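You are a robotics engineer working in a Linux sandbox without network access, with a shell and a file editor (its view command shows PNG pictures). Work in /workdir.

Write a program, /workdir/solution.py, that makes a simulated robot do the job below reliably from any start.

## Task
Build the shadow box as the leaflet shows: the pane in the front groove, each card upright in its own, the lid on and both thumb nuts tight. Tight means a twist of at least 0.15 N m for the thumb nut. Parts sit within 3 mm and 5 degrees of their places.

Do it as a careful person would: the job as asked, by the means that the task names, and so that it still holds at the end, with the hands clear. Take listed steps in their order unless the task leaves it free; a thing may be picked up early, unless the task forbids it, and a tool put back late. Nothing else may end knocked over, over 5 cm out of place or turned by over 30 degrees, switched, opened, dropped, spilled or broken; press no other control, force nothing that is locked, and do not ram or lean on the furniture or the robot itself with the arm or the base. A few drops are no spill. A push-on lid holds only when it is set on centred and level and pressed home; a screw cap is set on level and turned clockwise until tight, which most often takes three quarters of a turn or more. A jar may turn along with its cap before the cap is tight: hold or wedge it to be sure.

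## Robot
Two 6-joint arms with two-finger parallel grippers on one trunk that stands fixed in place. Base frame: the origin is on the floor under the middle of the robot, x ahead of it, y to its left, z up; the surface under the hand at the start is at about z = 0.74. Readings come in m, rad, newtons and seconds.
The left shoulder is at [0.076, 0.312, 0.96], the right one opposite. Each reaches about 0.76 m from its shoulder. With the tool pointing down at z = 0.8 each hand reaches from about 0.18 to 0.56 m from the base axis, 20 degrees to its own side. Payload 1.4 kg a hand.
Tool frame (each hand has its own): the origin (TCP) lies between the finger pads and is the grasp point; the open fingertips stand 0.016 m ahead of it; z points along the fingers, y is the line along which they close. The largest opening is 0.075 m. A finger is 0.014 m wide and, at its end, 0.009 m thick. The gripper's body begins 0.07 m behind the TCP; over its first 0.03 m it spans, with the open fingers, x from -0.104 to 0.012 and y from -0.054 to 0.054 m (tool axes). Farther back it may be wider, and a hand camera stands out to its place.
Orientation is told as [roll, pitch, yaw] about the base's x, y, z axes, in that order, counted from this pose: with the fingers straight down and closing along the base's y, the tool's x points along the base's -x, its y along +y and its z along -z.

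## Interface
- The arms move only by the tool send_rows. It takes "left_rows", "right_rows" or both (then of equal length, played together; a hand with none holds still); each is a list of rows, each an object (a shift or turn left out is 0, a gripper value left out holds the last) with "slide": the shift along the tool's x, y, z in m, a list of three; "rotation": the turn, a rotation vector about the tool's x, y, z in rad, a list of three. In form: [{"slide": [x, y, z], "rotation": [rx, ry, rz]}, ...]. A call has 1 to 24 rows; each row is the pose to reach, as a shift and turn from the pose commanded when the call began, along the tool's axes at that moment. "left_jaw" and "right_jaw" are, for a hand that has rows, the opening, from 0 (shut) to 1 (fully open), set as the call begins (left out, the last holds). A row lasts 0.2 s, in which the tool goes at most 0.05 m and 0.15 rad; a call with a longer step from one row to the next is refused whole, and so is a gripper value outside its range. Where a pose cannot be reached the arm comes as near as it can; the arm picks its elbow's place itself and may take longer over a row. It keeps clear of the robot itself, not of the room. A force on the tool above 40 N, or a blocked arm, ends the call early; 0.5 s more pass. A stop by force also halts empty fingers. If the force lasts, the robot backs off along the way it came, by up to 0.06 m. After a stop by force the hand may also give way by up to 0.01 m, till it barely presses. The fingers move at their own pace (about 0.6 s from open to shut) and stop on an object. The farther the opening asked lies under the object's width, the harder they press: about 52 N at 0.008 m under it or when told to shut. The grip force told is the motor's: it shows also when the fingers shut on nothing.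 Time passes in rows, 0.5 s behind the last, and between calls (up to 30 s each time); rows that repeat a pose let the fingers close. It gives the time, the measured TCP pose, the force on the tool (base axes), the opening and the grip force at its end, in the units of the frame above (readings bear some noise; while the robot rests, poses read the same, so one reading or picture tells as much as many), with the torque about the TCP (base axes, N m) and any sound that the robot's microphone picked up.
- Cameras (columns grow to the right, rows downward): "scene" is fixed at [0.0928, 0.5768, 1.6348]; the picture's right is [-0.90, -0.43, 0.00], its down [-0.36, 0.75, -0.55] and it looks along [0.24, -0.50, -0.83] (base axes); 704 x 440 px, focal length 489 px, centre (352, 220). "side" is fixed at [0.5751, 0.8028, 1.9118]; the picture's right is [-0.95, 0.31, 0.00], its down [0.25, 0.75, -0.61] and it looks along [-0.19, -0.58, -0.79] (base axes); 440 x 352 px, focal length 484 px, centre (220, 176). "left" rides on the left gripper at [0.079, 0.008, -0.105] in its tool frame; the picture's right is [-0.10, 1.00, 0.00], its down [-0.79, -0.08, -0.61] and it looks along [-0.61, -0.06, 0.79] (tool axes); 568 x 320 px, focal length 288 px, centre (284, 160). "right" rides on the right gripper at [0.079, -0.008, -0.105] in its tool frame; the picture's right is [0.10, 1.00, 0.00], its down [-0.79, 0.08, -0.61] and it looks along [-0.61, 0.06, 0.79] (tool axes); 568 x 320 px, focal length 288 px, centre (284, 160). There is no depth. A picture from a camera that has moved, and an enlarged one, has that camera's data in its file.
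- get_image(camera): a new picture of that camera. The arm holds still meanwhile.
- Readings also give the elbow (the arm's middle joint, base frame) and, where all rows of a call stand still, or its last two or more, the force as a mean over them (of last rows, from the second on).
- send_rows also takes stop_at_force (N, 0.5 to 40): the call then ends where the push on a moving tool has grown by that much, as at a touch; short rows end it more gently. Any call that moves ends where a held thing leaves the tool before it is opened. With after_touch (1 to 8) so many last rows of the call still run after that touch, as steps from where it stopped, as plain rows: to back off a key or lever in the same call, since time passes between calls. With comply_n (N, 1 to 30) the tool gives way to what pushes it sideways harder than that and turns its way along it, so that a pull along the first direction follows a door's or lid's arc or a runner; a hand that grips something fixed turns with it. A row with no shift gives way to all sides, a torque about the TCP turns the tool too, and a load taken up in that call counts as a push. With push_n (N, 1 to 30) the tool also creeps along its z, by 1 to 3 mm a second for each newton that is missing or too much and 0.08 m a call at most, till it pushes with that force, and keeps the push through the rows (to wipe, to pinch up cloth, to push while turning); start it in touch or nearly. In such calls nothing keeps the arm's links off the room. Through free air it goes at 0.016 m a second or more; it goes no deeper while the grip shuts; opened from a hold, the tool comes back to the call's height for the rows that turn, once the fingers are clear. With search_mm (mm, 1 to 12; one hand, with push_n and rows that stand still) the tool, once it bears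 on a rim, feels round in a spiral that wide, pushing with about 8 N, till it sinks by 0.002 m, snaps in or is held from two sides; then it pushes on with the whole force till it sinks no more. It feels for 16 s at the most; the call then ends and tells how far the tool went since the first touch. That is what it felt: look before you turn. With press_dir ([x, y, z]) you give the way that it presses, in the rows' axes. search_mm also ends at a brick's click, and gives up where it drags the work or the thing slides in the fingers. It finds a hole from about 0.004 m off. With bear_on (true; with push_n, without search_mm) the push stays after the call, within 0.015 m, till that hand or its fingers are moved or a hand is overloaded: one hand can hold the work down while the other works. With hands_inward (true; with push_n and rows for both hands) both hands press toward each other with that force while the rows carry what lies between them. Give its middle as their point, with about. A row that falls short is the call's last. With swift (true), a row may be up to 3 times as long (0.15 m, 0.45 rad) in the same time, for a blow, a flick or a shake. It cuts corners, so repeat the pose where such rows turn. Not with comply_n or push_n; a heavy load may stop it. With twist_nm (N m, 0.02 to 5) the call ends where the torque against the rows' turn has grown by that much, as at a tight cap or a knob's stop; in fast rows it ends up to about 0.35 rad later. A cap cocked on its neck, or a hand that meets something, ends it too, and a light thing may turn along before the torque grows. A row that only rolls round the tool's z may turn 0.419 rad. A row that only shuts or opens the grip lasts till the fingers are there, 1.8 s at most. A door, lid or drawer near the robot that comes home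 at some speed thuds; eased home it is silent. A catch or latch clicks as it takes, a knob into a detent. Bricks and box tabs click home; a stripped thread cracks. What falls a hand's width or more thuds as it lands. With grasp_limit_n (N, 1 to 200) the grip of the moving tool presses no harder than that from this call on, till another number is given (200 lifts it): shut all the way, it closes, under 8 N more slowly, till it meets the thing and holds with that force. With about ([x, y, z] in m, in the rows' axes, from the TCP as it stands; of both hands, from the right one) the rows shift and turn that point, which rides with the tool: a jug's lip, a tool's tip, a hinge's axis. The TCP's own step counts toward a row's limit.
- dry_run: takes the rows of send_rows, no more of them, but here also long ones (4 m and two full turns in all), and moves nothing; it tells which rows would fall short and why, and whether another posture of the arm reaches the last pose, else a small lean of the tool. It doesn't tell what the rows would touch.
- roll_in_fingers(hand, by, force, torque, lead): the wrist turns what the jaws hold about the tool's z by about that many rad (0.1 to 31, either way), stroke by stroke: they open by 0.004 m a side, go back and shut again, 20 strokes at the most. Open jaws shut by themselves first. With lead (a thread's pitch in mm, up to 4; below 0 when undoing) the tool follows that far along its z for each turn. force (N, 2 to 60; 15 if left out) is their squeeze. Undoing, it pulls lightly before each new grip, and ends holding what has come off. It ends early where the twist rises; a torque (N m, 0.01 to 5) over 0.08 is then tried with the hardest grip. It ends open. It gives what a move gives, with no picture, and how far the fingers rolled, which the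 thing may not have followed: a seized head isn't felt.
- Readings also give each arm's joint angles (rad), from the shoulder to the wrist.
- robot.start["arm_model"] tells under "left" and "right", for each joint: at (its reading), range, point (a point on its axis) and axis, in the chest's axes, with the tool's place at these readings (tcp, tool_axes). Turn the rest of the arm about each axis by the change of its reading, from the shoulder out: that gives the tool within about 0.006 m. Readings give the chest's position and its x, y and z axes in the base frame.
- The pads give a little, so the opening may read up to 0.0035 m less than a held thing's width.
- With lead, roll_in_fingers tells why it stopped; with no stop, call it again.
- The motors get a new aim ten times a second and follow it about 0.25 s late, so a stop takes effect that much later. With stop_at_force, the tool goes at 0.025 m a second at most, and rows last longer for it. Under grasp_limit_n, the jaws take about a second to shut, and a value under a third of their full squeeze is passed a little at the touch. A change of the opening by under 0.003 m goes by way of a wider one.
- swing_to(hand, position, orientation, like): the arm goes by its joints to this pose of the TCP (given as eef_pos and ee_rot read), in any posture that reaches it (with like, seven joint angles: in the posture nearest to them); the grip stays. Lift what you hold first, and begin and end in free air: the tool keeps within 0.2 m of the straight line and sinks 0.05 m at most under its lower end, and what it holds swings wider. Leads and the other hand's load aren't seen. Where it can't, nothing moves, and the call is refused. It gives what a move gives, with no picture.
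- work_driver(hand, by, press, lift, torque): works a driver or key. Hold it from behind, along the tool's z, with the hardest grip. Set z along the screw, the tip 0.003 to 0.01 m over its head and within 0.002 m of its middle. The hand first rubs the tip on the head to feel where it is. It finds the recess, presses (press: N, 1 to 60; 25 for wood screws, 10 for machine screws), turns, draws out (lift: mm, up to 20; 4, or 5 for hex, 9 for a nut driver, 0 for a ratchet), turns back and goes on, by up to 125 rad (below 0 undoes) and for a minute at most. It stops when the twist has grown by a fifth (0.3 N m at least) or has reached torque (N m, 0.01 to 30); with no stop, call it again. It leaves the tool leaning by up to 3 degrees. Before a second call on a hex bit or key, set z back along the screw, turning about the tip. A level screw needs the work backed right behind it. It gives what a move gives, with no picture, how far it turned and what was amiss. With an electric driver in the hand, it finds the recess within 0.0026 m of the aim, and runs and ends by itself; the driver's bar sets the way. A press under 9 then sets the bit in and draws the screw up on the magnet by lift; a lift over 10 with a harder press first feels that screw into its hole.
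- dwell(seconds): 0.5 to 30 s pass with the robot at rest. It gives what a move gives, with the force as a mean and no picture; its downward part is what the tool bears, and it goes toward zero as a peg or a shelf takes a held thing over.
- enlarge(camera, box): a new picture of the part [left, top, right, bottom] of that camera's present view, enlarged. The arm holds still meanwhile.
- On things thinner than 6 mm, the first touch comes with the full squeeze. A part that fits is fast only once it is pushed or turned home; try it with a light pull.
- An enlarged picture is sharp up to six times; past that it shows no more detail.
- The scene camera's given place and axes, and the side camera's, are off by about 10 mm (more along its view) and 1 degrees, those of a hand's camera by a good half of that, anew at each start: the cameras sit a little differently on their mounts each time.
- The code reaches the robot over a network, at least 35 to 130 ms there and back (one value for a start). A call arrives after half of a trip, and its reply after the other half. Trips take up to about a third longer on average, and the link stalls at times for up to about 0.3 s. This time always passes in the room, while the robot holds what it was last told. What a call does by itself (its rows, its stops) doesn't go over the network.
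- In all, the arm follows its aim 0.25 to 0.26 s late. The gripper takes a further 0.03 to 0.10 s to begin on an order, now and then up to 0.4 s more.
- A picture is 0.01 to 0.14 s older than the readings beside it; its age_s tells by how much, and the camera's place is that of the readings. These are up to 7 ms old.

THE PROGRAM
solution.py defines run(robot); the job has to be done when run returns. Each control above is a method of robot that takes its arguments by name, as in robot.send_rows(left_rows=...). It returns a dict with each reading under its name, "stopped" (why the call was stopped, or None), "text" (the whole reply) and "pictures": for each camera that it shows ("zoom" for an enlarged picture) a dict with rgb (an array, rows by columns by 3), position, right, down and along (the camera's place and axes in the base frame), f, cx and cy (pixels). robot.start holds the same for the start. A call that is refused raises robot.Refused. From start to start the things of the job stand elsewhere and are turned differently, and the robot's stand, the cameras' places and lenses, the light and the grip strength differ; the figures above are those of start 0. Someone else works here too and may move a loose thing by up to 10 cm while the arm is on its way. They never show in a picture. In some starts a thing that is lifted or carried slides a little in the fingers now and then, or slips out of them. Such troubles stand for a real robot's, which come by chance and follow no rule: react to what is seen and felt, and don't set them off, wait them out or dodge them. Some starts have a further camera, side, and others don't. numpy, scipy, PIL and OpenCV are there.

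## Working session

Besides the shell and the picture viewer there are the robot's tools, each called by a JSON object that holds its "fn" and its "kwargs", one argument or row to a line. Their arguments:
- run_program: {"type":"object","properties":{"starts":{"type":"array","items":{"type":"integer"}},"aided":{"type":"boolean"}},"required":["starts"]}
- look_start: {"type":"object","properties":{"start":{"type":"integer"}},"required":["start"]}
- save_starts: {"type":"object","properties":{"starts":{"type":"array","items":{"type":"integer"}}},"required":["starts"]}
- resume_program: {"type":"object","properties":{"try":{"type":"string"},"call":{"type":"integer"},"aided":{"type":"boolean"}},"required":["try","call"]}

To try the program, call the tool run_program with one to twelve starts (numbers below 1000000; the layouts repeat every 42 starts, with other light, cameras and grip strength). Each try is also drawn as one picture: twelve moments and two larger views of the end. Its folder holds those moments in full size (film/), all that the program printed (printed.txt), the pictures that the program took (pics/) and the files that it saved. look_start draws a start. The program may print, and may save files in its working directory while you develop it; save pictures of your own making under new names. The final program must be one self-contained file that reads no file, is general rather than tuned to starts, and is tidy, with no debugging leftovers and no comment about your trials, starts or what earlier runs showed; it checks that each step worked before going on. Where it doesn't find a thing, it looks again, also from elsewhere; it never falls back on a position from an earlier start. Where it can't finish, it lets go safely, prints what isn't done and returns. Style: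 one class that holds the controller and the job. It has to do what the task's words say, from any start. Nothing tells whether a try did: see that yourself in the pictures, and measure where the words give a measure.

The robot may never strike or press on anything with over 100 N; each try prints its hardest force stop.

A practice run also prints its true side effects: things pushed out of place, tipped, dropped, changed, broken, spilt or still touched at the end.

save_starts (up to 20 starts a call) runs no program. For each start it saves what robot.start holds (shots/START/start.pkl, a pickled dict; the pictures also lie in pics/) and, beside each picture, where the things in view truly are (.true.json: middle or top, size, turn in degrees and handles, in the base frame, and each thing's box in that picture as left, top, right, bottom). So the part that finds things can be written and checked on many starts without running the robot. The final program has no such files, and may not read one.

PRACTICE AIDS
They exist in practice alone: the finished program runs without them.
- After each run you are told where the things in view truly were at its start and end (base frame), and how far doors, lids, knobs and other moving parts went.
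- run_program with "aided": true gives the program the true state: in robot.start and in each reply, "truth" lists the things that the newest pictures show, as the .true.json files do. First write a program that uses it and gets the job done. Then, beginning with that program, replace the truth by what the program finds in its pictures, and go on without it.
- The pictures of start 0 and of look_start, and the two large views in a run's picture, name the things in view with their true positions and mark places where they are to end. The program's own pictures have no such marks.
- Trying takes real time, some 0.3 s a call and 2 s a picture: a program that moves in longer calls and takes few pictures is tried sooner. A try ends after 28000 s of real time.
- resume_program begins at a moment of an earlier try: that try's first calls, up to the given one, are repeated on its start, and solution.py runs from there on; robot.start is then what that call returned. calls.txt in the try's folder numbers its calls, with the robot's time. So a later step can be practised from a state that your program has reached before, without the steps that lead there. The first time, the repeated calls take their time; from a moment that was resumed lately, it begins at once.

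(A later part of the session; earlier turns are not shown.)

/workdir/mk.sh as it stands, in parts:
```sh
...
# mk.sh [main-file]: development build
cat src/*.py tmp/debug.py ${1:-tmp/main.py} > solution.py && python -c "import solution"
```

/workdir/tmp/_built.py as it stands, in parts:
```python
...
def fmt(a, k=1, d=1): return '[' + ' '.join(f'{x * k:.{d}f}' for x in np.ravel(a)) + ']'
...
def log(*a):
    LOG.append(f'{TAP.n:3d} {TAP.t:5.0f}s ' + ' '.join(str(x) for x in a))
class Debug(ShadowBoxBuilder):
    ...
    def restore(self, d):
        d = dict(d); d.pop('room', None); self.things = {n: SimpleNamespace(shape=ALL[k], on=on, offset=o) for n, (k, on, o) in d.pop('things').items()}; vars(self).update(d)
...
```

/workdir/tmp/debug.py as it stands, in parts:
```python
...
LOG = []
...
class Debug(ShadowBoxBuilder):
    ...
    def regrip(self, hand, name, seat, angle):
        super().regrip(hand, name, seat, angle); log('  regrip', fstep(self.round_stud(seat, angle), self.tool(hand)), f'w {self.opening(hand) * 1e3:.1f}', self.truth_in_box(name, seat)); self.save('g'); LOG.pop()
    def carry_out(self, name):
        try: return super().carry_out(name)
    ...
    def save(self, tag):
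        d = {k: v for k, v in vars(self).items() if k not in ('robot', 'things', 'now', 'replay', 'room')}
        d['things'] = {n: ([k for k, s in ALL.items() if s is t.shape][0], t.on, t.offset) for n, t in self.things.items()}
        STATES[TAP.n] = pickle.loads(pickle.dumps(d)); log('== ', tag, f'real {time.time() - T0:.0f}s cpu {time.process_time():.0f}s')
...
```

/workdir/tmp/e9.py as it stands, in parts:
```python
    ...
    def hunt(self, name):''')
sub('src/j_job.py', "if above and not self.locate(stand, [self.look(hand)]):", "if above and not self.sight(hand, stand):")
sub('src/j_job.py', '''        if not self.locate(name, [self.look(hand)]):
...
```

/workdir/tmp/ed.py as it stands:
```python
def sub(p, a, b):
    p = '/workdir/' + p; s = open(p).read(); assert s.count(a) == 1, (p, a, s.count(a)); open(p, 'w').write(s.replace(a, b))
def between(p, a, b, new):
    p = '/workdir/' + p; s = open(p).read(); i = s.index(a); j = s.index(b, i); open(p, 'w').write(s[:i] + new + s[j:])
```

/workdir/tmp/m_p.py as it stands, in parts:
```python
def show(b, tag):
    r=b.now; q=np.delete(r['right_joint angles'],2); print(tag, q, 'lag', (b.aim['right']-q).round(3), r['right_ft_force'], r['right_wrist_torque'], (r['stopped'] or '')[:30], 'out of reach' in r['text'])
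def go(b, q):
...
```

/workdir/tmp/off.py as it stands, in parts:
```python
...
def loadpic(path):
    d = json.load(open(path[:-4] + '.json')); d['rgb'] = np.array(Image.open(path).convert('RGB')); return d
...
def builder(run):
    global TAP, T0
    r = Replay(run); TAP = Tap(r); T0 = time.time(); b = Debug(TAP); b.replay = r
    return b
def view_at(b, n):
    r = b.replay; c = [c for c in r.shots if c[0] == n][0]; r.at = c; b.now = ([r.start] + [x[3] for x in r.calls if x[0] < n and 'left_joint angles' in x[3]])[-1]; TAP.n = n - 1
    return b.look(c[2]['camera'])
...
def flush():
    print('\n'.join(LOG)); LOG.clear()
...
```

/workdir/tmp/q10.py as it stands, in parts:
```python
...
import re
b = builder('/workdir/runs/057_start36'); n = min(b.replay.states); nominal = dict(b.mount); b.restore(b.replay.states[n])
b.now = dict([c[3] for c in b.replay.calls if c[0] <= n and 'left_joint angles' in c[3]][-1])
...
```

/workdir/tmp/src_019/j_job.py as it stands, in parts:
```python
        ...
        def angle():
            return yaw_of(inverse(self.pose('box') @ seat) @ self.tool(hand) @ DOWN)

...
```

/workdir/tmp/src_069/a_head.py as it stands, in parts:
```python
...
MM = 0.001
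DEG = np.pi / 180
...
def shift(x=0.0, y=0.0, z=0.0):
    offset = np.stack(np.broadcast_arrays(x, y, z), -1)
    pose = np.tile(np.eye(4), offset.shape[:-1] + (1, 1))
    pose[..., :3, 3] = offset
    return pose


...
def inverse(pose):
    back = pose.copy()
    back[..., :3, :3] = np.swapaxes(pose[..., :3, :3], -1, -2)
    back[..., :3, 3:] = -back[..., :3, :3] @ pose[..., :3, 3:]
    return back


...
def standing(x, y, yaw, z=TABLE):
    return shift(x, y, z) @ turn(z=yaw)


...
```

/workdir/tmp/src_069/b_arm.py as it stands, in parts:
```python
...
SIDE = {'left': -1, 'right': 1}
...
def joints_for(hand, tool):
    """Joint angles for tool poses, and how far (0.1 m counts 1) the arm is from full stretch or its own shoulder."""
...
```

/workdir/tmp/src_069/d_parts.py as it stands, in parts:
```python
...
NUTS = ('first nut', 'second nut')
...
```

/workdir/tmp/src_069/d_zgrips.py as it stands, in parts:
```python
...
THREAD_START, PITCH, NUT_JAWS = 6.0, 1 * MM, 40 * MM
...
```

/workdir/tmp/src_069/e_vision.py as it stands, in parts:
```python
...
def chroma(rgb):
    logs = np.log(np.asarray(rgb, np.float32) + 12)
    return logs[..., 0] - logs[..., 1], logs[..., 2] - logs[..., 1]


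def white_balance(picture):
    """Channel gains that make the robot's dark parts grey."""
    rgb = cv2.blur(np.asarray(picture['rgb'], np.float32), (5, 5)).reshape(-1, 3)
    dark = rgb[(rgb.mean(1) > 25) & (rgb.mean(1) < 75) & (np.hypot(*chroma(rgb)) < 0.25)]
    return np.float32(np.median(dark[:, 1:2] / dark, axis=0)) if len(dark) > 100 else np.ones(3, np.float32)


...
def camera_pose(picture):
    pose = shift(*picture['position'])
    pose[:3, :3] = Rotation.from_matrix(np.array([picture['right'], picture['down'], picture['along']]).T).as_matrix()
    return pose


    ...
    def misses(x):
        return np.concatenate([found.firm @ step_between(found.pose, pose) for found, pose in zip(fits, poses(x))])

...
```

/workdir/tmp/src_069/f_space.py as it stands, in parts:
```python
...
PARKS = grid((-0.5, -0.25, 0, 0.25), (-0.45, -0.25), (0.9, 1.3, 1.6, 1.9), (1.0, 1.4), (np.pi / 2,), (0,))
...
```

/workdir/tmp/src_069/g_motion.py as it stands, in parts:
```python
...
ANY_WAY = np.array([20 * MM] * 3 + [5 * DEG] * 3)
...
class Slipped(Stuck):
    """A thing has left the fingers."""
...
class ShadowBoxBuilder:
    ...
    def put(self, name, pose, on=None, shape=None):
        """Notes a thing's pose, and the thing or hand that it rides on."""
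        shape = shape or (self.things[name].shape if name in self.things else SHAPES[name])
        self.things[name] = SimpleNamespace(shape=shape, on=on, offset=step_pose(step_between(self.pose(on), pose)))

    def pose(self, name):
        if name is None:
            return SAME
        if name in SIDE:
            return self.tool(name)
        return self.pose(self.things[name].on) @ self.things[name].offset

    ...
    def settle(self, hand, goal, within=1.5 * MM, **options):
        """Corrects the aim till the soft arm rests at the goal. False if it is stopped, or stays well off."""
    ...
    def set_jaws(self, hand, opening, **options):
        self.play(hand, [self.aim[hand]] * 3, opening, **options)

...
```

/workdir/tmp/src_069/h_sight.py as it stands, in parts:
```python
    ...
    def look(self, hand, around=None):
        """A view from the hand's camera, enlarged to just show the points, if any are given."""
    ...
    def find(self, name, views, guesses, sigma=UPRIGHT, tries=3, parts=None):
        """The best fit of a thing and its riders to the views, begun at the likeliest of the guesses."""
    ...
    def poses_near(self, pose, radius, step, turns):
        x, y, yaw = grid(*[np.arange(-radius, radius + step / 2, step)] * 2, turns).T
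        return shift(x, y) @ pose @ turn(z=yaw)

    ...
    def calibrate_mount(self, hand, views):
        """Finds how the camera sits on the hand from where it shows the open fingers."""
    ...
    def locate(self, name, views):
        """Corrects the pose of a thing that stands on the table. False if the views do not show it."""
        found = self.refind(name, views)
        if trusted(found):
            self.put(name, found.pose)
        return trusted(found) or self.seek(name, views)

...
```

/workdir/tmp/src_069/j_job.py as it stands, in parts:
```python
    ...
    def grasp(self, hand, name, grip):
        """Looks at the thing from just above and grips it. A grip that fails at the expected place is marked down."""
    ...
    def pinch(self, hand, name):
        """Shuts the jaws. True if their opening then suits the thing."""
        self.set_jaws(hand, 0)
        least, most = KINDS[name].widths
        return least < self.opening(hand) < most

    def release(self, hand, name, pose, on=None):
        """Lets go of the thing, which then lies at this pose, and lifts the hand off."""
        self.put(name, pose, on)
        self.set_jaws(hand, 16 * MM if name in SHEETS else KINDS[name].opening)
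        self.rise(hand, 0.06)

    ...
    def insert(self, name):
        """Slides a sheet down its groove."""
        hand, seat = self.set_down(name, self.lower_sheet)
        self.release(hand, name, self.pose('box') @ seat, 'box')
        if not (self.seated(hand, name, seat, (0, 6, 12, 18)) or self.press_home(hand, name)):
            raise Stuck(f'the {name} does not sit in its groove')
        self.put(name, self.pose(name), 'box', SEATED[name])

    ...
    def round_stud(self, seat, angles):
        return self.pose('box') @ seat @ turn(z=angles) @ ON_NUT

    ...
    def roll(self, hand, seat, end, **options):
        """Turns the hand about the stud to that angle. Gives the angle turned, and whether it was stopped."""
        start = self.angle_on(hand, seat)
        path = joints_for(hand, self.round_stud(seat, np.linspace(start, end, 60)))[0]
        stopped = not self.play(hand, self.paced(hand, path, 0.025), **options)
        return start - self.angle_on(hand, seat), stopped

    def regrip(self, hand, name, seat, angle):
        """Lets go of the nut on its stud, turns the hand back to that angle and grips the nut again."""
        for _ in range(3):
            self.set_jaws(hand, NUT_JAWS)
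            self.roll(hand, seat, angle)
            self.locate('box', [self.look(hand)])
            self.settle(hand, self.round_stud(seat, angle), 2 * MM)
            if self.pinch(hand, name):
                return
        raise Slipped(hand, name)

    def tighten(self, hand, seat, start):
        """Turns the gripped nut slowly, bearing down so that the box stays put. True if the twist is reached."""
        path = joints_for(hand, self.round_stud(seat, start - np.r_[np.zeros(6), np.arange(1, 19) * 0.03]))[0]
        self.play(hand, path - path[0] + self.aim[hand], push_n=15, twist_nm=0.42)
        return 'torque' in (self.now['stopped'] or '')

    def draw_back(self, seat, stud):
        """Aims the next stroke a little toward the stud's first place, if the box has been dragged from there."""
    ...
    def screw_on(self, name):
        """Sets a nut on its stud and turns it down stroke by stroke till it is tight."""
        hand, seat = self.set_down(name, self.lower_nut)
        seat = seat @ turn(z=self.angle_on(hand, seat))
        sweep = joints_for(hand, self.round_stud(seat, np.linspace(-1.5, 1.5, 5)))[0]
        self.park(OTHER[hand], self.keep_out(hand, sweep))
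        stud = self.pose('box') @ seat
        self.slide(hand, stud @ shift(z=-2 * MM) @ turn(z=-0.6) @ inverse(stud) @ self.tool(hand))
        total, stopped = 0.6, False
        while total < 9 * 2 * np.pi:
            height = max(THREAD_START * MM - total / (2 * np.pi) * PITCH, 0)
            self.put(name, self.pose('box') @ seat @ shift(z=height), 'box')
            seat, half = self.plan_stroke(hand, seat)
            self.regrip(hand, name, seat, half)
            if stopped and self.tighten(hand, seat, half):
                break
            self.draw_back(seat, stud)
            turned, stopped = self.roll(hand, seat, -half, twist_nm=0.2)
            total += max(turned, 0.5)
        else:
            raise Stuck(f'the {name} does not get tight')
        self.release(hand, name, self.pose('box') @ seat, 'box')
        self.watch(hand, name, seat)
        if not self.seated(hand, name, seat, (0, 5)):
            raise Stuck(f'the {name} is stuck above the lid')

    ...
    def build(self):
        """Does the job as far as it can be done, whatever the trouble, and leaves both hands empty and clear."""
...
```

View /workdir/tmp/a.png

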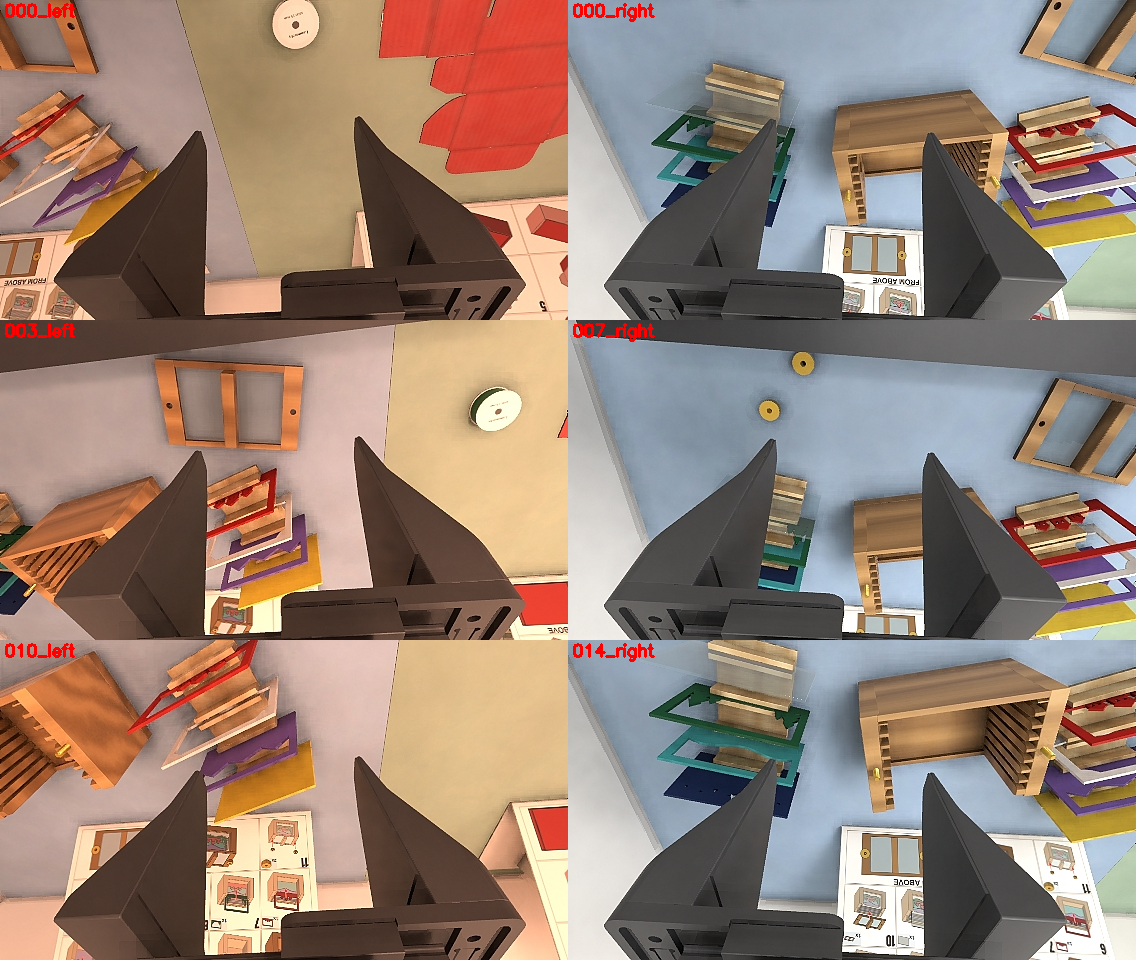

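View /workdir/tmp/b.png

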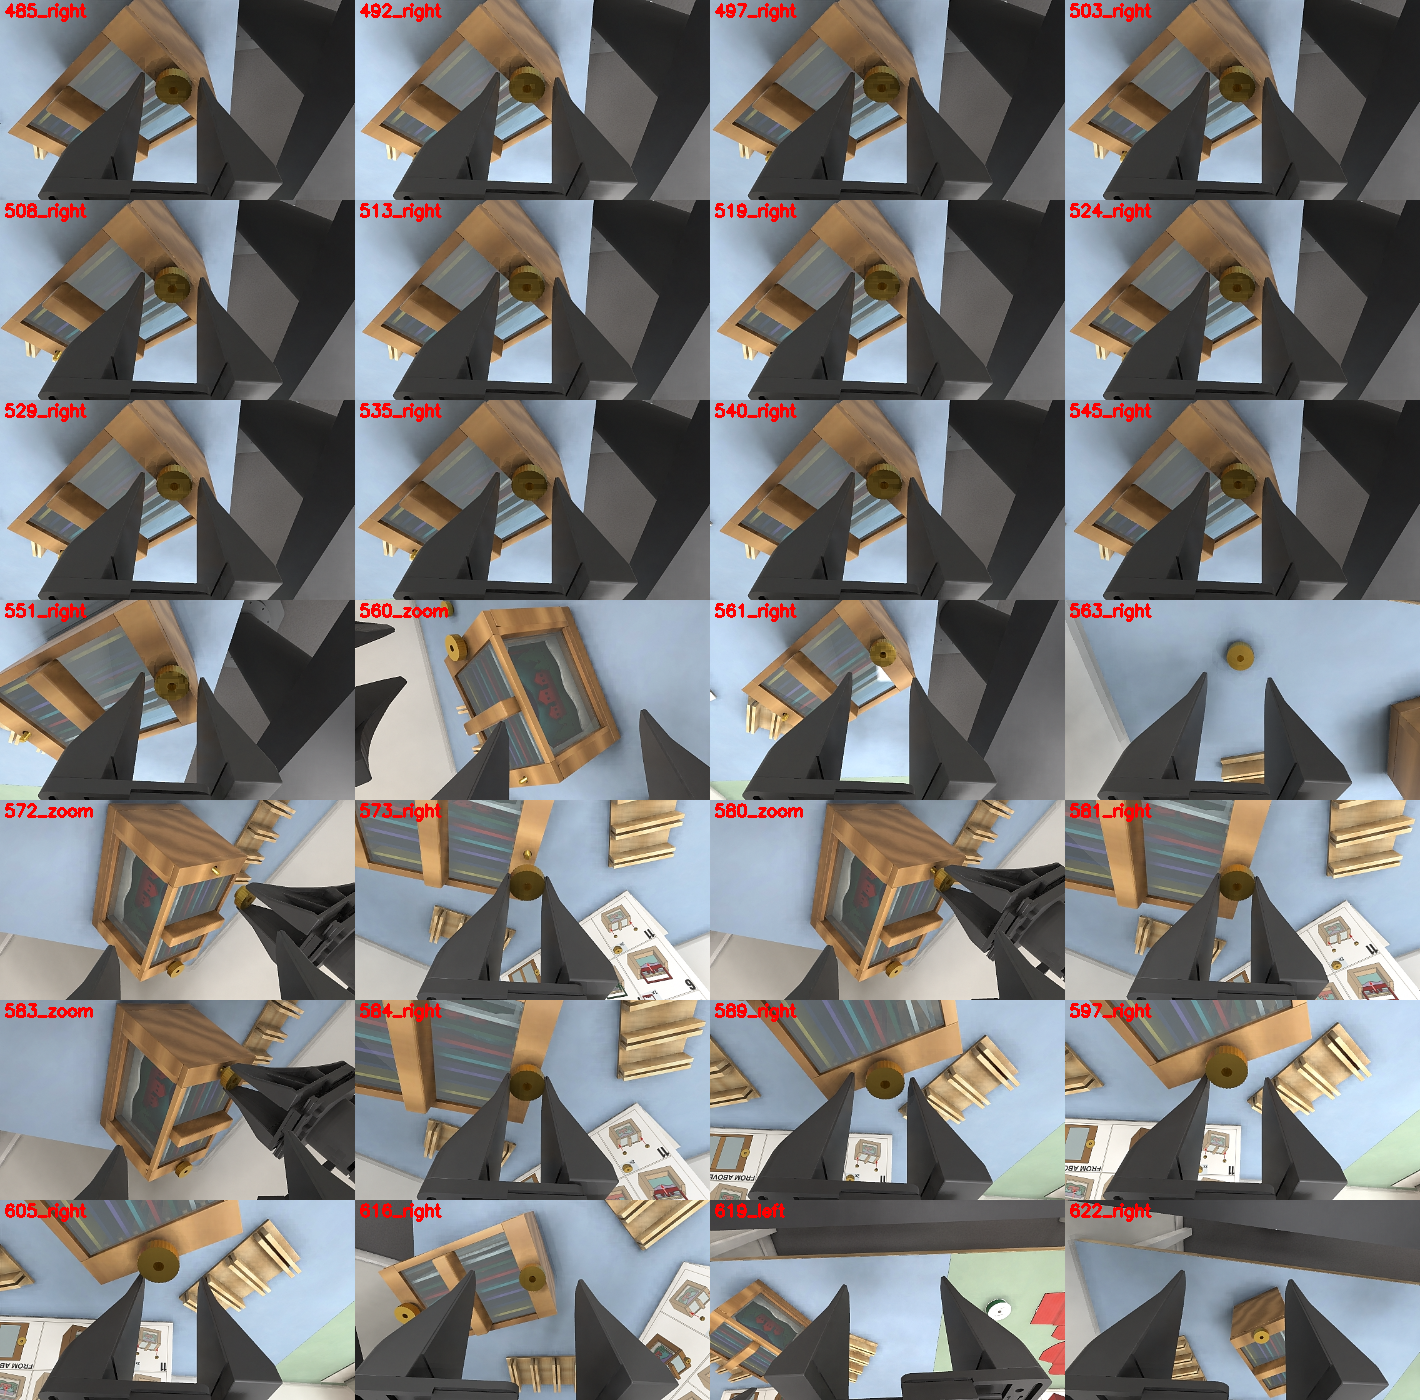

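View /workdir/tmp/c.png

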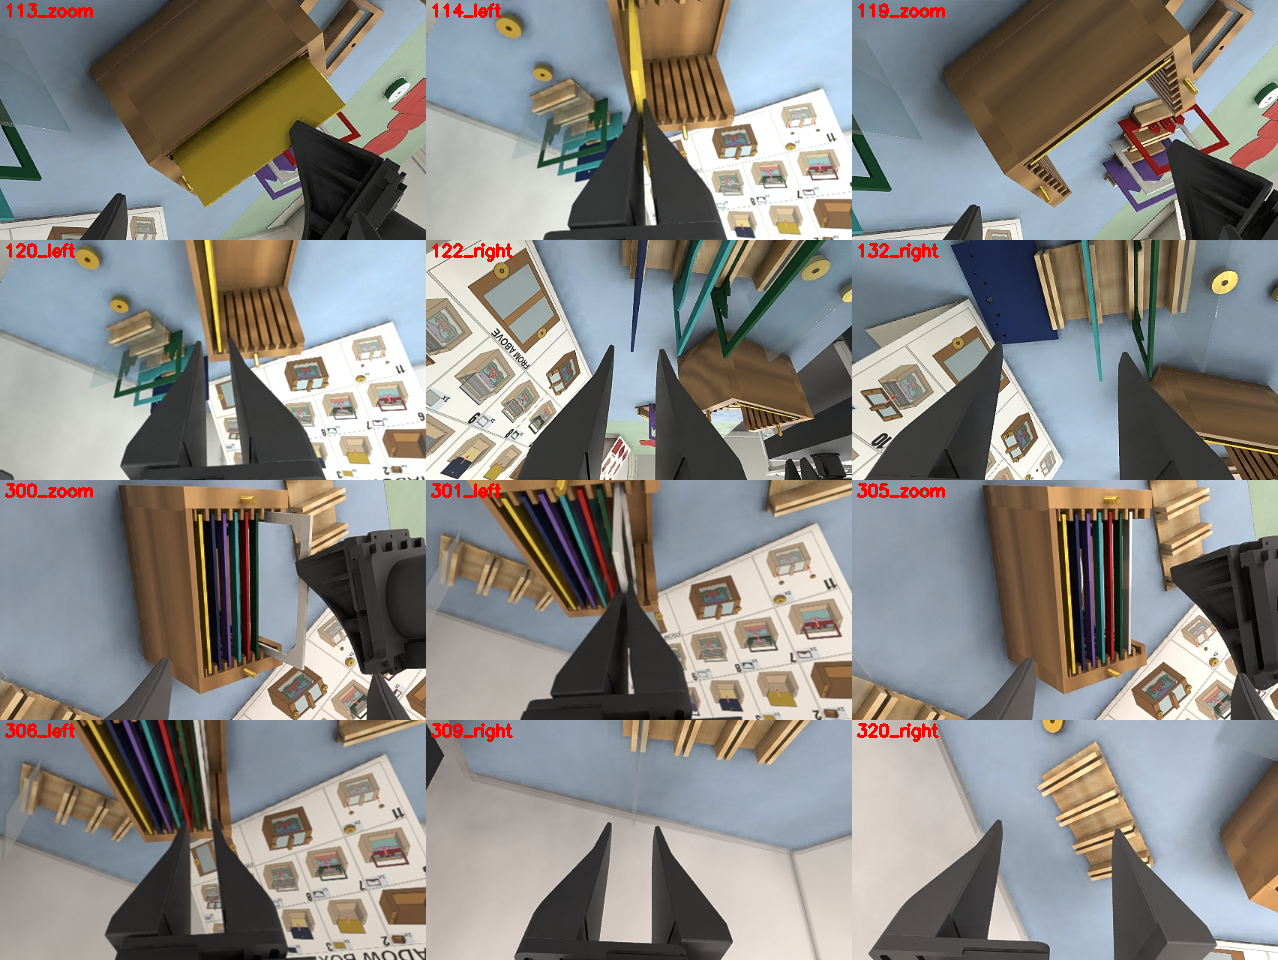

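```bash
cd /tmp/w && cat > /tmp/t11.py <<'E'
exec(open('/workdir/tmp/off.py').read())
P = '/workdir/runs/069_start635/pics/'
p0 = loadpic(P + '000_right.png')
b0 = builder('/workdir/runs/062_start595'); mount = b0.mount['right']
for n in ('540_right', '545_right', '573_right', '581_right', '584_right', '589_right', '597_right', '605_right'):
    tool = camera_pose(loadpic(P + n + '.png')) @ inverse(mount)
    q, room = joints_for('right', tool); print(n, np.round(tool[:3, 3], 4), np.round(q, 3), round(float(room), 3), np.round(tool[:3, 2], 3))
def wb2(picture):
    rgb = cv2.blur(np.asarray(picture['rgb'], np.float32), (5, 5))
    rgb = rgb[-rgb.shape[0] // 3:].reshape(-1, 3)
    gains = np.ones(3, np.float32)
    for leeway in (0.6, 0.2):
        dark = rgb[(rgb.mean(1) > 20) & (rgb.mean(1) < 75) & (np.hypot(*chroma(rgb * gains)) < leeway)]
        gains = np.float32(np.median(dark[:, 1:2] / dark, axis=0)) if len(dark) > 100 else gains
    return gains
def wb3(picture):
    rgb = cv2.blur(np.asarray(picture['rgb'], np.float32), (5, 5)).reshape(-1, 3)
    dark, gains = rgb[(rgb.mean(1) > 25) & (rgb.mean(1) < 75)], np.ones(3, np.float32)
    for leeway in (0.6, 0.25):
        grey = dark[np.hypot(*chroma(dark * gains)) < leeway]
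        gains = np.float32(np.median(grey[:, 1:2] / grey, axis=0)) if len(grey) > 100 else gains
    return gains
out = []
for f in sorted(glob.glob('/workdir/runs/0[3-6]*/pics/000_left.png') + glob.glob('/workdir/runs/0[3-6]*/pics/000_right.png')):
    pic = {'rgb': np.array(Image.open(f).convert('RGB'))}
    a, c, d = white_balance(pic), wb2(pic), wb3(pic)
    out.append((float(abs(np.log(a / d)).max()), float(abs(np.log(c / d)).max()), f[14:], a, c, d))
print(len(out), np.percentile([o[:2] for o in out], [50, 90, 99], axis=0))
for o in sorted(out, key=lambda o: -o[0])[:10]: print(*o)
print(np.percentile([o[5] for o in out], [0, 1, 50, 99, 100], axis=0))
E
timeout 100 python /tmp/t11.py; cd /workdir; sed -n 1,40p src/d_parts.py; grep -n "def fingers" -A14 src/*.py
```

```text
540_right [ 0.3282 -0.1353  0.893 ] [ 0.644  0.27   1.862  0.945  1.566 -0.751] 1.605 [ 0.05   0.043 -0.998]
545_right [ 0.3273 -0.1354  0.8932] [ 0.647  0.271  1.86   0.951  1.57  -0.749] 1.601 [ 0.048  0.037 -0.998]
573_right [ 0.4597 -0.0541  0.9322] [0.455 0.831 0.844 1.398 1.55  1.245] 0.234 [ 0.052  0.049 -0.997]
581_right [ 0.4606 -0.0549  0.9019] [0.452 0.83  0.966 1.285 1.549 1.249] 0.337 [ 0.044  0.045 -0.998]
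584_right [ 0.4595 -0.0544  0.8971] [0.452 0.826 0.995 1.261 1.542 1.248] 0.363 [ 0.041  0.052 -0.998]
589_right [ 0.4677 -0.0531  0.8912] [0.508 1.034 0.621 1.399 1.563 0.381] 0.093 [ 0.073  0.049 -0.996]
597_right [ 0.4771 -0.0415  0.8908] [0.521 1.067 0.557 1.384 1.571 0.381] 0.065 [ 0.115  0.066 -0.991]
605_right [ 0.4779 -0.0385  0.8942] [0.524 1.061 0.554 1.379 1.564 0.38 ] 0.063 [ 0.123  0.079 -0.989]
218 [[0.     0.0012]
 [0.0002 0.0022]
 [0.0005 0.0046]]
0.33595824241638184 0.0019800583831965923 069_start652/pics/000_left.png [1. 1. 1.] [0.7138 1.     1.2441] [0.7147 1.     1.2465]
0.0005425494164228439 0.0007733115926384926 060_start559/pics/000_right.png [0.8364 1.     1.1721] [0.8355 1.     1.1734] [0.8361 1.     1.1727]
0.00047660432755947113 0.0021114691626280546 049_start448/pics/000_right.png [0.8024 1.     1.1395] [0.8018 1.     1.1424] [0.802 1.    1.14 ]
0.0003864915925078094 0.000534868217073381 054_start473/pics/000_right.png [0.9681 1.     1.0416] [0.9677 1.     1.0426] [0.9678 1.     1.042 ]
0.0003861635341309011 0.001824739621952176 060_start547/pics/000_right.png [0.9304 1.     1.0545] [0.9294 1.     1.0568] [0.9301 1.     1.0549]
0.0003336032386869192 0.0006543750059790909 054_start463/pics/000_left.png [0.9289 1.     1.0839] [0.9281 1.     1.0847] [0.9287 1.     1.0843]
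0.00029729254310950637 0.0005990856443531811 061_start609/pics/000_right.png [0.9401 1.     1.0536] [0.9395 1.     1.0545] [0.94   1.     1.0539]
0.00029717330471612513 0.0005125877214595675 041_start336/pics/000_left.png [0.9793 1.     1.0444] [0.9797 1.     1.0444] [0.9792 1.     1.0447]
0.00029717330471612513 0.0024485387839376926 056_start32/pics/000_right.png [0.8592 1.     1.1687] [0.8577 1.     1.1719] [0.8591 1.     1.169 ]
0.0002676010481081903 0.002295004203915596 061_start606/pics/000_right.png [0.9128 1.     1.0953] [0.9112 1.     1.0981] [0.9126 1.     1.0956]
[[0.7147 1.     0.9393]
 [0.84   1.     0.9762]
 [0.9812 1.     1.0304]
 [1.0816 1.     1.1641]
 [1.094  1.     1.2465]]


# ---------------------------------------------------------------- the parts and the hand

# A colour: hue and its leeway (degrees), least and most saturation, least and most brightness.
WOOD = (-54, 14, 0.21, 1.1, 0, 300)
PALE_WOOD = (-58, 17, 0.13, 0.65, 35, 300)
BRASS = (-77, 11, 0.45, 1.3, 12, 300)
BLACK = (0, 200, -1, 0.2, -20, 120)
WHITE = (0, 200, -1, 0.1, 120, 300)
MAT = (136, 16, 0.11, 0.25, 60, 300)

# From the back groove to the front one: colour (none: clear), and the height of the part below its window.
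SHEETS = {
    'backing': ((-82, 11, 0.45, 1.4, 25, 300), 100),
    'sky': ((119, 15, 0.27, 1.0, -20, 150), 100),
    'mountain': ((67, 22, 0.22, 1.0, 10, 300), 60),
    'hill': ((179, 15, 0.25, 1.2, 10, 300), 44),
    'village': ((-4, 18, 0.4, 2.5, 0, 300), 22),
    'fir': ((-154, 16, 0.14, 1.2, -20, 200), 18),
    'snow': ((0, 200, -1, 0.09, 100, 300), 16),
    'pane': (None, 100),
}
BOX_TOP, BOX_FLOOR, STUD_X, STUD_TOP = 119.0, 18.0, 80.0, 136.0
LID_THICK, LID_TOP, NUT_HIGH, SHEET_HIGH, HOLDER_BASE = 8.0, 26.0, 14.0, 100.0, 6.0
GROOVES = 42.0 - 12.0 * np.arange(8)
SLOTS = np.array([-72.0, -24.0, 24.0, 72.0])
IN_SLOTS = shift(0, SLOTS * MM, HOLDER_BASE * MM)
SHEET_RESTS = shift(z=np.array([0, 21, 21]) * MM) @ turn(x=np.array([0, 32, -32]) * DEG)
HOLDERS = {'village holder': ('village', 'snow', 'mountain', 'backing'), 'pane holder': ('pane', 'fir', 'hill', 'sky')}
NUTS = ('first nut', 'second nut')
STEPS = (*SHEETS, 'lid', *NUTS)
TURNS = {'lid': 180, **dict.fromkeys(NUTS, 1)}


def box_shape():
    half = [np.vstack([block((71, 89), (-56, 56), (BOX_FLOOR, BOX_TOP - 5)), block((73.5, 89), (-56, 56), (BOX_TOP,))])]
    for near, far in zip(np.r_[GROOVES + 2, -56], np.r_[50.3, GROOVES - 2]):
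        half.append(np.vstack([block((64.7, 71), (near, far), (BOX_FLOOR, BOX_TOP - 5)),
                               block((64.7, 73.5), (near + 2.55, far - 2.55), (BOX_TOP,))]))
src/d_parts.py:114:def fingers(opening):
src/d_parts.py-115-    return [(shape, shift(y=side * opening / 2)) for side, shape in FINGERS.items()]
src/d_parts.py-116-
src/d_parts.py-117-
src/d_parts.py-118-def finger_balls(opening, spacing=0.07):
src/d_parts.py-119-    """Balls of no size on the steps of both fingers."""
src/d_parts.py-120-    def span(low, high):
src/d_parts.py-121-        return np.linspace(low * MM, high * MM, 2 + int((high - low) * MM / spacing))
src/d_parts.py-122-
src/d_parts.py-123-    points = np.vstack([grid(span(-wide, 7), span(0, thick), (z * MM,), (0,)) for z, wide, thick in FINGER_STEPS])
src/d_parts.py-124-    return np.vstack([(points + [0, opening / 2, 0, 0]) * [1, side, 1, 1] for side in FINGERS])
src/d_parts.py-125-
src/d_parts.py-126-
src/d_parts.py-127-def arm_parts(hand, joints, opening):
src/d_parts.py-128-    links = link_poses(hand, joints)
```

```bash
cd /workdir && cat > /tmp/e3.py <<'E'
exec(open('/workdir/tmp/ed.py').read())
between('src/e_vision.py', "    dark = rgb[(rgb.mean(1) > 25)", "\n\n\ndef likeness", '''    dark, gains = rgb[(rgb.mean(1) > 25) & (rgb.mean(1) < 75)], np.ones(3, np.float32)
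    for leeway in (0.7, 0.25):
        grey = dark[np.hypot(*chroma(dark * gains)) < leeway]
        if len(grey) > 100:
            gains = np.float32(np.median(grey[:, 1:2] / grey, axis=0))
    return gains''')
E
python /tmp/e3.py; cd /tmp/w && cat > /tmp/t12.py <<'E'
exec(open('/workdir/tmp/off.py').read())
b = builder('/workdir/runs/057_start36'); r = b.replay
ks = [k for k, s in sorted(r.states.items()) if 'second nut' in s['things'] and s['things']['second nut'][1] == 'box']
b.restore(r.states[ks[0]]); b.now = dict([c[3] for c in r.calls if c[0] <= ks[0] and 'left_joint angles' in c[3]][-1])
P = '/workdir/runs/069_start635/pics/'
queue = []
class Fake:
    start = {'pictures': {h: loadpic(P + f'000_{h}.png') for h in SIDE}}
    def get_image(s, **kw): TAP.n = int(queue[0][:3]); return {'pictures': {'x': loadpic(P + queue.pop(0) + '.png')}}
    enlarge = get_image
mount0 = builder('/workdir/runs/062_start595').mount
b.robot = Fake(); b.offsets = {h: np.zeros(6) for h in SIDE}; b.gains = {h: white_balance(Fake.start['pictures'][h]) for h in SIDE}
b.mount = {h: mount0[h].copy() for h in SIDE}
b.now['left_joint angles'] = np.insert(PARKS[0], 2, 0)
def view(n, w):
    tool = camera_pose(loadpic(P + n + '.png')) @ inverse(mount0['right'])
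    b.now['right_joint angles'] = np.insert(joints_for('right', tool)[0], 2, 0); b.now['right_grip_width'] = w
    queue[:] = [n]; return b.look('right')
vs = [view(n, 0.075) for n in ('007_right', '014_right')]; b.calibrate_mount('right', vs)
b.put('box', standing(0.394, -0.101, -145 * DEG))
for n, w in (('616_right', 0.075), ('589_right', 0.04), ('597_right', 0.04), ('605_right', 0.04)):
    v = view(n, w)
    f = b.find('box', [v], b.poses_near(b.pose('box'), 0.04, 0.004, np.arange(-8, 9, 2) * DEG), ANY_WAY) if n < '589' or n > '610' else None
    if f: b.put('box', f.pose); log(n, 'first', f.share, f.count); continue
    ok = b.locate('box', [v])
    log(n, ok, 'tool in box', fmt((inverse(b.pose('box')) @ b.tool('right'))[:3, 3], 1e3))
flush()
E
timeout 100 python /tmp/t12.py 2>&1 | tail -30; python - <<'E'
import cv2, numpy as np
ims = [cv2.imread(f'/tmp/w/f{n}_box.jpg') for n in (616, 589, 597, 605)]
cv2.imwrite('/workdir/tmp/a.png', np.vstack([np.hstack(ims[:2]), np.hstack(ims[2:])]))
E
```

```text
Traceback (most recent call last):
  File "/tmp/t12.py", line 19, in <module>
    vs = [view(n, 0.075) for n in ('007_right', '014_right')]; b.calibrate_mount('right', vs)
          ~~~~^^^^^^^^^^
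  File "/tmp/t12.py", line 16, in view
    tool = camera_pose(loadpic(P + n + '.png')) @ inverse(mount0['right'])
                       ~~~~~~~^^^^^^^^^^^^^^^^
  File "<string>", line 9, in loadpic
FileNotFoundError: [Errno 2] No such file or directory: '/workdir/runs/069_start635/pics/014_right.json'
[ WARN:0@0.008] global loadsave.cpp:275 findDecoder imread_('/tmp/w/f616_box.jpg'): can't open/read file: check file path/integrity
[ WARN:0@0.008] global loadsave.cpp:275 findDecoder imread_('/tmp/w/f589_box.jpg'): can't open/read file: check file path/integrity
[ WARN:0@0.008] global loadsave.cpp:275 findDecoder imread_('/tmp/w/f597_box.jpg'): can't open/read file: check file path/integrity
[ WARN:0@0.008] global loadsave.cpp:275 findDecoder imread_('/tmp/w/f605_box.jpg'): can't open/read file: check file path/integrity
Traceback (most recent call last):
  File "<stdin>", line 3, in <module>
cv2.error: OpenCV(4.12.0) :-1: error: (-5:Bad argument) in function 'imwrite'
> Overload resolution failed:
>  - img data type = object is not supported
>  - Expected Ptr<cv::UMat> for argument 'img'
```

View /workdir/tmp/a.png

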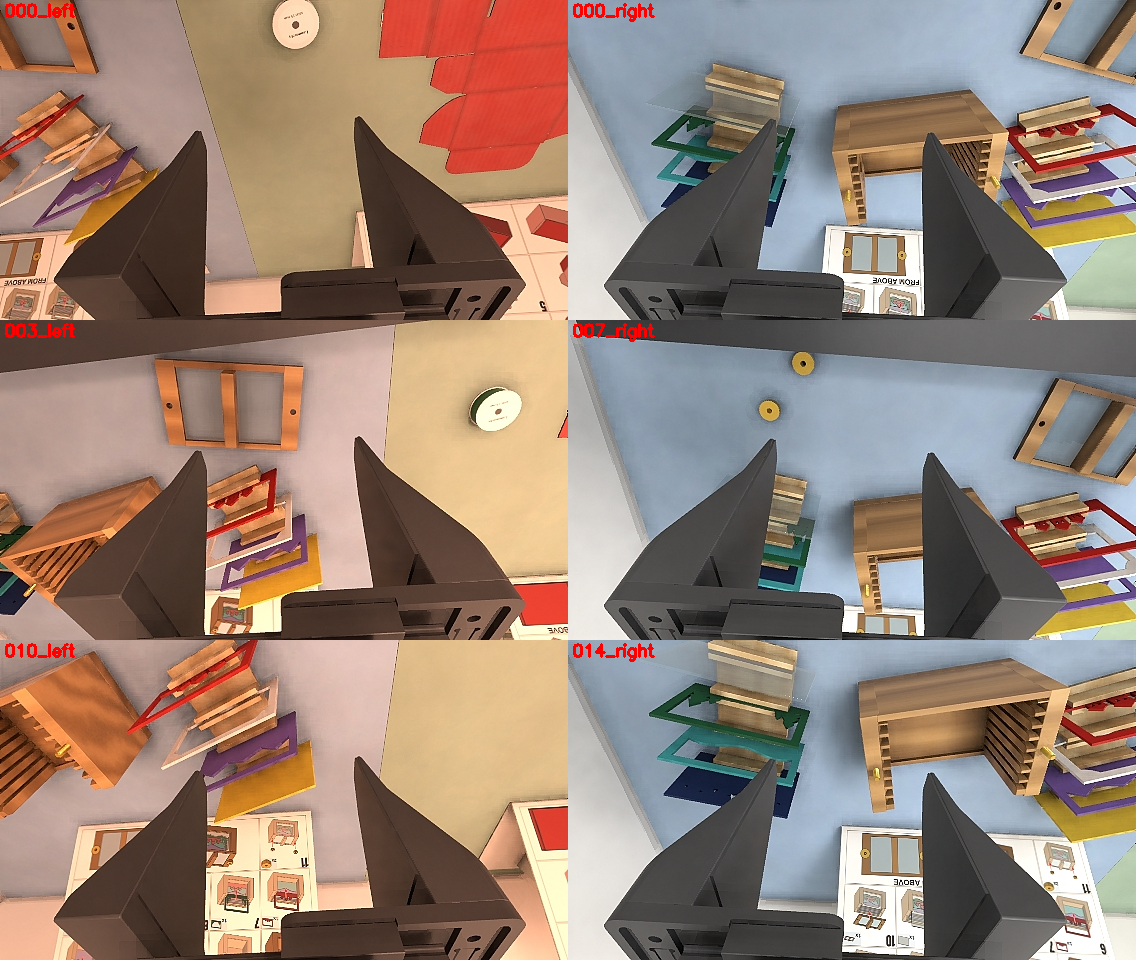

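```bash
cd /tmp/w && sed -i "s/for n in ('007_right', '014_right')/for n in [os.path.basename(f)[:-4] for f in sorted(glob.glob(P + '*_right.png'))[1:3]]/" /tmp/t12.py && timeout 100 python /tmp/t12.py 2>&1 | tail -30; python - <<'E'
import cv2, numpy as np
ims = [cv2.imread(f'/tmp/w/f{n}_box.jpg') for n in (616, 589, 597, 605)]
cv2.imwrite('/workdir/tmp/a.png', np.vstack([np.hstack(ims[:2]), np.hstack(ims[2:])]))
E
```

```text
616     0s   find box [616] share 0.36 n 294 [-4.2 -9.8 -10.6][-1.3 -0.2 2.6] 1.9s
616     0s 616_right first 0.3614723536211246 294.23849584759546
589     0s   find box [589] share 0.05 n 8 [7.0 0.4 11.4][1.4 0.1 -0.5] 0.3s
589     0s   find box [589] share 0.34 n 64 [-5.9 7.3 10.7][1.0 0.3 -4.3] 0.9s
589     0s 589_right True tool in box [-77.7 2.8 151.2]
597     0s   find box [597] share 0.26 n 45 [1.5 -3.8 3.0][0.1 -0.1 -2.4] 0.3s
597     0s   find box [597] share 0.23 n 39 [-0.5 -7.8 1.1][0.2 -0.1 -6.2] 0.8s
597     0s   find box [597] share 0.26 n 45 [1.5 -3.8 3.1][0.0 -0.1 -2.2] 1.1s
597     0s   find box [597] share 0.28 n 48 [2.3 -4.4 3.8][-0.2 -0.2 -2.3] 0.3s
597     0s   SEEK box False
597     0s 597_right False tool in box [-92.0 -1.8 150.8]
605     0s   find box [605] share 0.31 n 52 [-0.2 -0.7 0.1][-0.2 -0.2 0.3] 0.3s
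605     0s   find box [605] share 0.31 n 52 [-0.2 -0.7 0.1][-0.2 -0.2 0.3] 0.8s
605     0s   find box [605] share 0.29 n 50 [0.1 -1.0 0.4][-0.2 -0.2 0.1] 1.1s
605     0s   find box [605] share 0.31 n 53 [0.4 -1.2 0.6][-0.5 -0.4 0.3] 0.3s
605     0s   SEEK box False
605     0s 605_right False tool in box [-94.2 -3.9 154.1]
```

View /workdir/tmp/a.png

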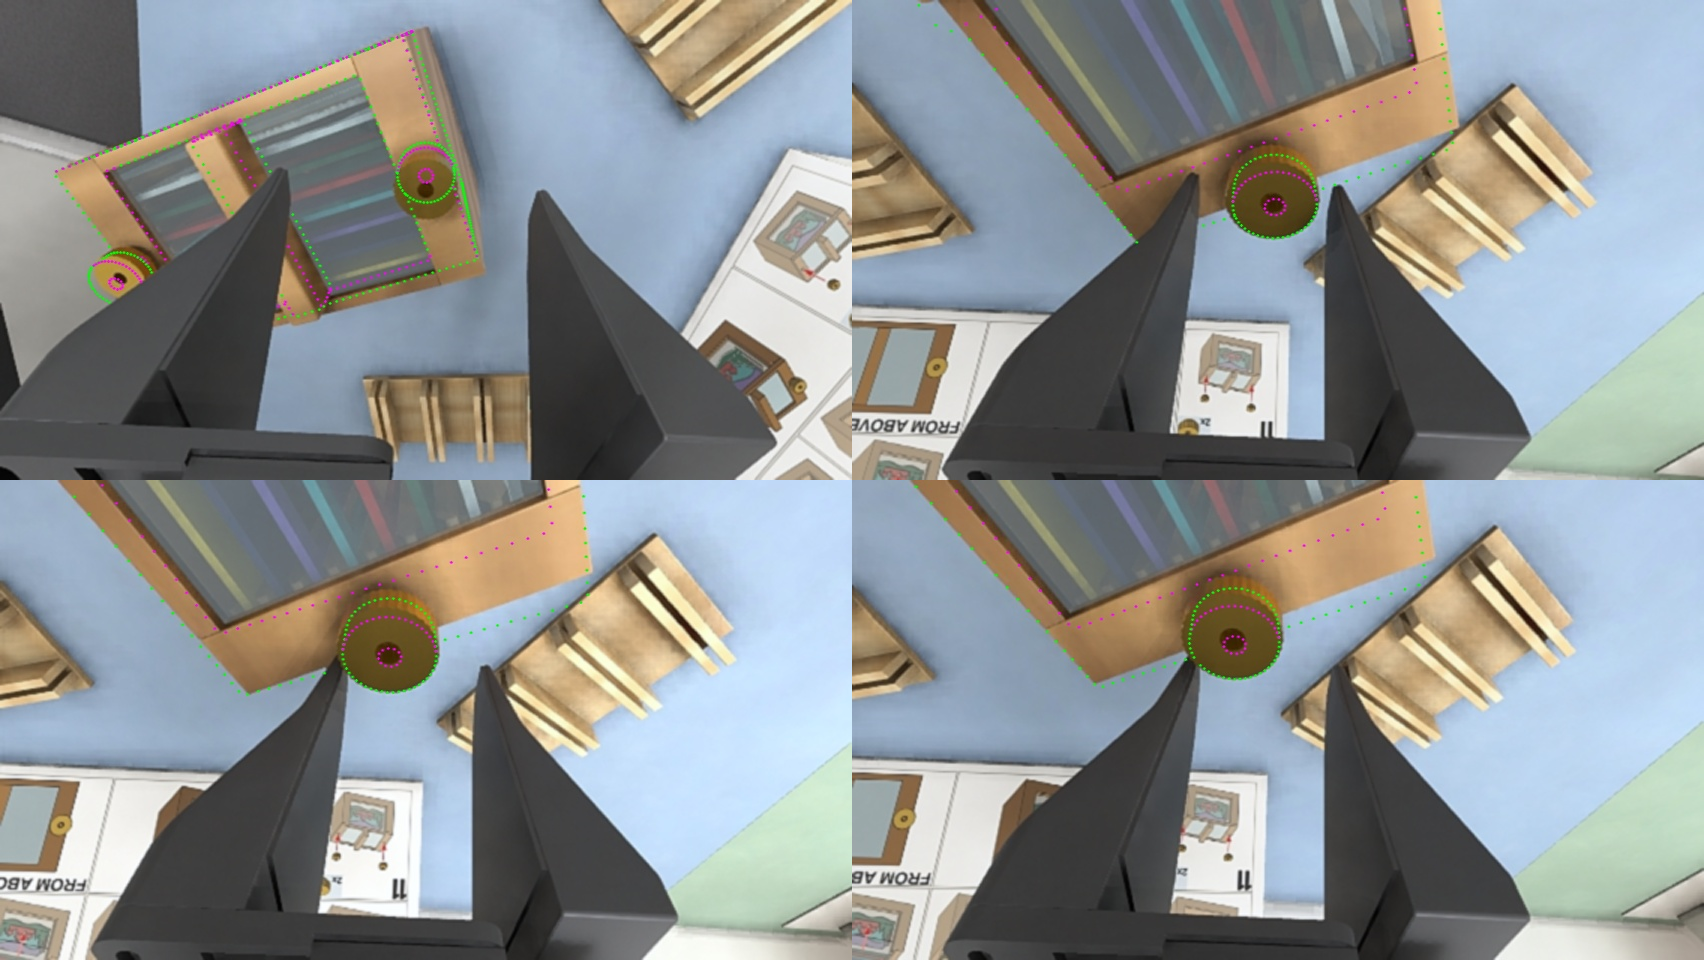

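```bash
cd /workdir && cat > /tmp/e4.py <<'E'
exec(open('/workdir/tmp/ed.py').read())
between('src/j_job.py', '    def regrip(self', '    def tighten(', '''    def regrip(self, hand, name, seat, angle):
        """Lets go of the nut on its stud, turns the hand back to that angle and grips again. False if it misses."""
        self.set_jaws(hand, NUT_JAWS)
        self.roll(hand, seat, angle)
        self.locate('box', [self.look(hand)])
        self.settle(hand, self.round_stud(seat, angle), 2 * MM)
        return self.pinch(hand, name)

    def retake(self, hand, name, seat, angle):
        """Lifts the hand off the nut on its stud, looks from above and grips the nut anew at that angle."""
        on_box = self.things[name].offset
        for _ in range(3):
            self.release(hand, name, self.pose(name), 'box')
            if self.grasp(hand, name, inverse(self.pose(name)) @ self.round_stud(seat, angle)):
                return self.put(name, self.pose('box') @ on_box, 'box')
        raise Slipped(hand, name)

''')
sub('src/j_job.py', "        total, stopped = 0.6, False\n", "        total, stopped, backswing = 0.6, False, 1.0\n")
sub('src/j_job.py', '''            self.regrip(hand, name, seat, half)
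            if stopped and self.tighten(hand, seat, half):
''', '''            if not self.regrip(hand, name, seat, backswing * half):
                backswing /= 2
                self.retake(hand, name, seat, backswing * half)
            if stopped and self.tighten(hand, seat, backswing * half):
''')
sub('tmp/debug.py', "super().regrip(hand, name, seat, angle); log(", "r = super().regrip(hand, name, seat, angle); log(")
sub('tmp/debug.py', "self.save('g'); LOG.pop()\n", "self.save('g'); LOG.pop(); return r\n")
E
python /tmp/e4.py; cat > tmp/m_miss.py <<'E'
def main(b):
    regrip, count = b.regrip, {}
    def missing(hand, name, seat, angle):
        count[name] = count.get(name, 0) + 1
        if count[name] != (1 if name == NUTS[1] else 3):
            return regrip(hand, name, seat, angle)
        log('FORCED MISS')
        b.set_jaws(hand, NUT_JAWS); b.roll(hand, seat, angle)
        b.put('box', shift(*(b.tool(hand)[:3, 0] * [-0.014, -0.014, 0])) @ b.pose('box'))
        b.settle(hand, b.round_stud(seat, angle), 2 * MM); b.pinch(hand, name)
        return False
    b.regrip = missing
    b.build(); log('DONE', b.done)
E
./mk.sh tmp/m_miss.py; awk 'length>120' src/*.py
```

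```text
(no output)
```

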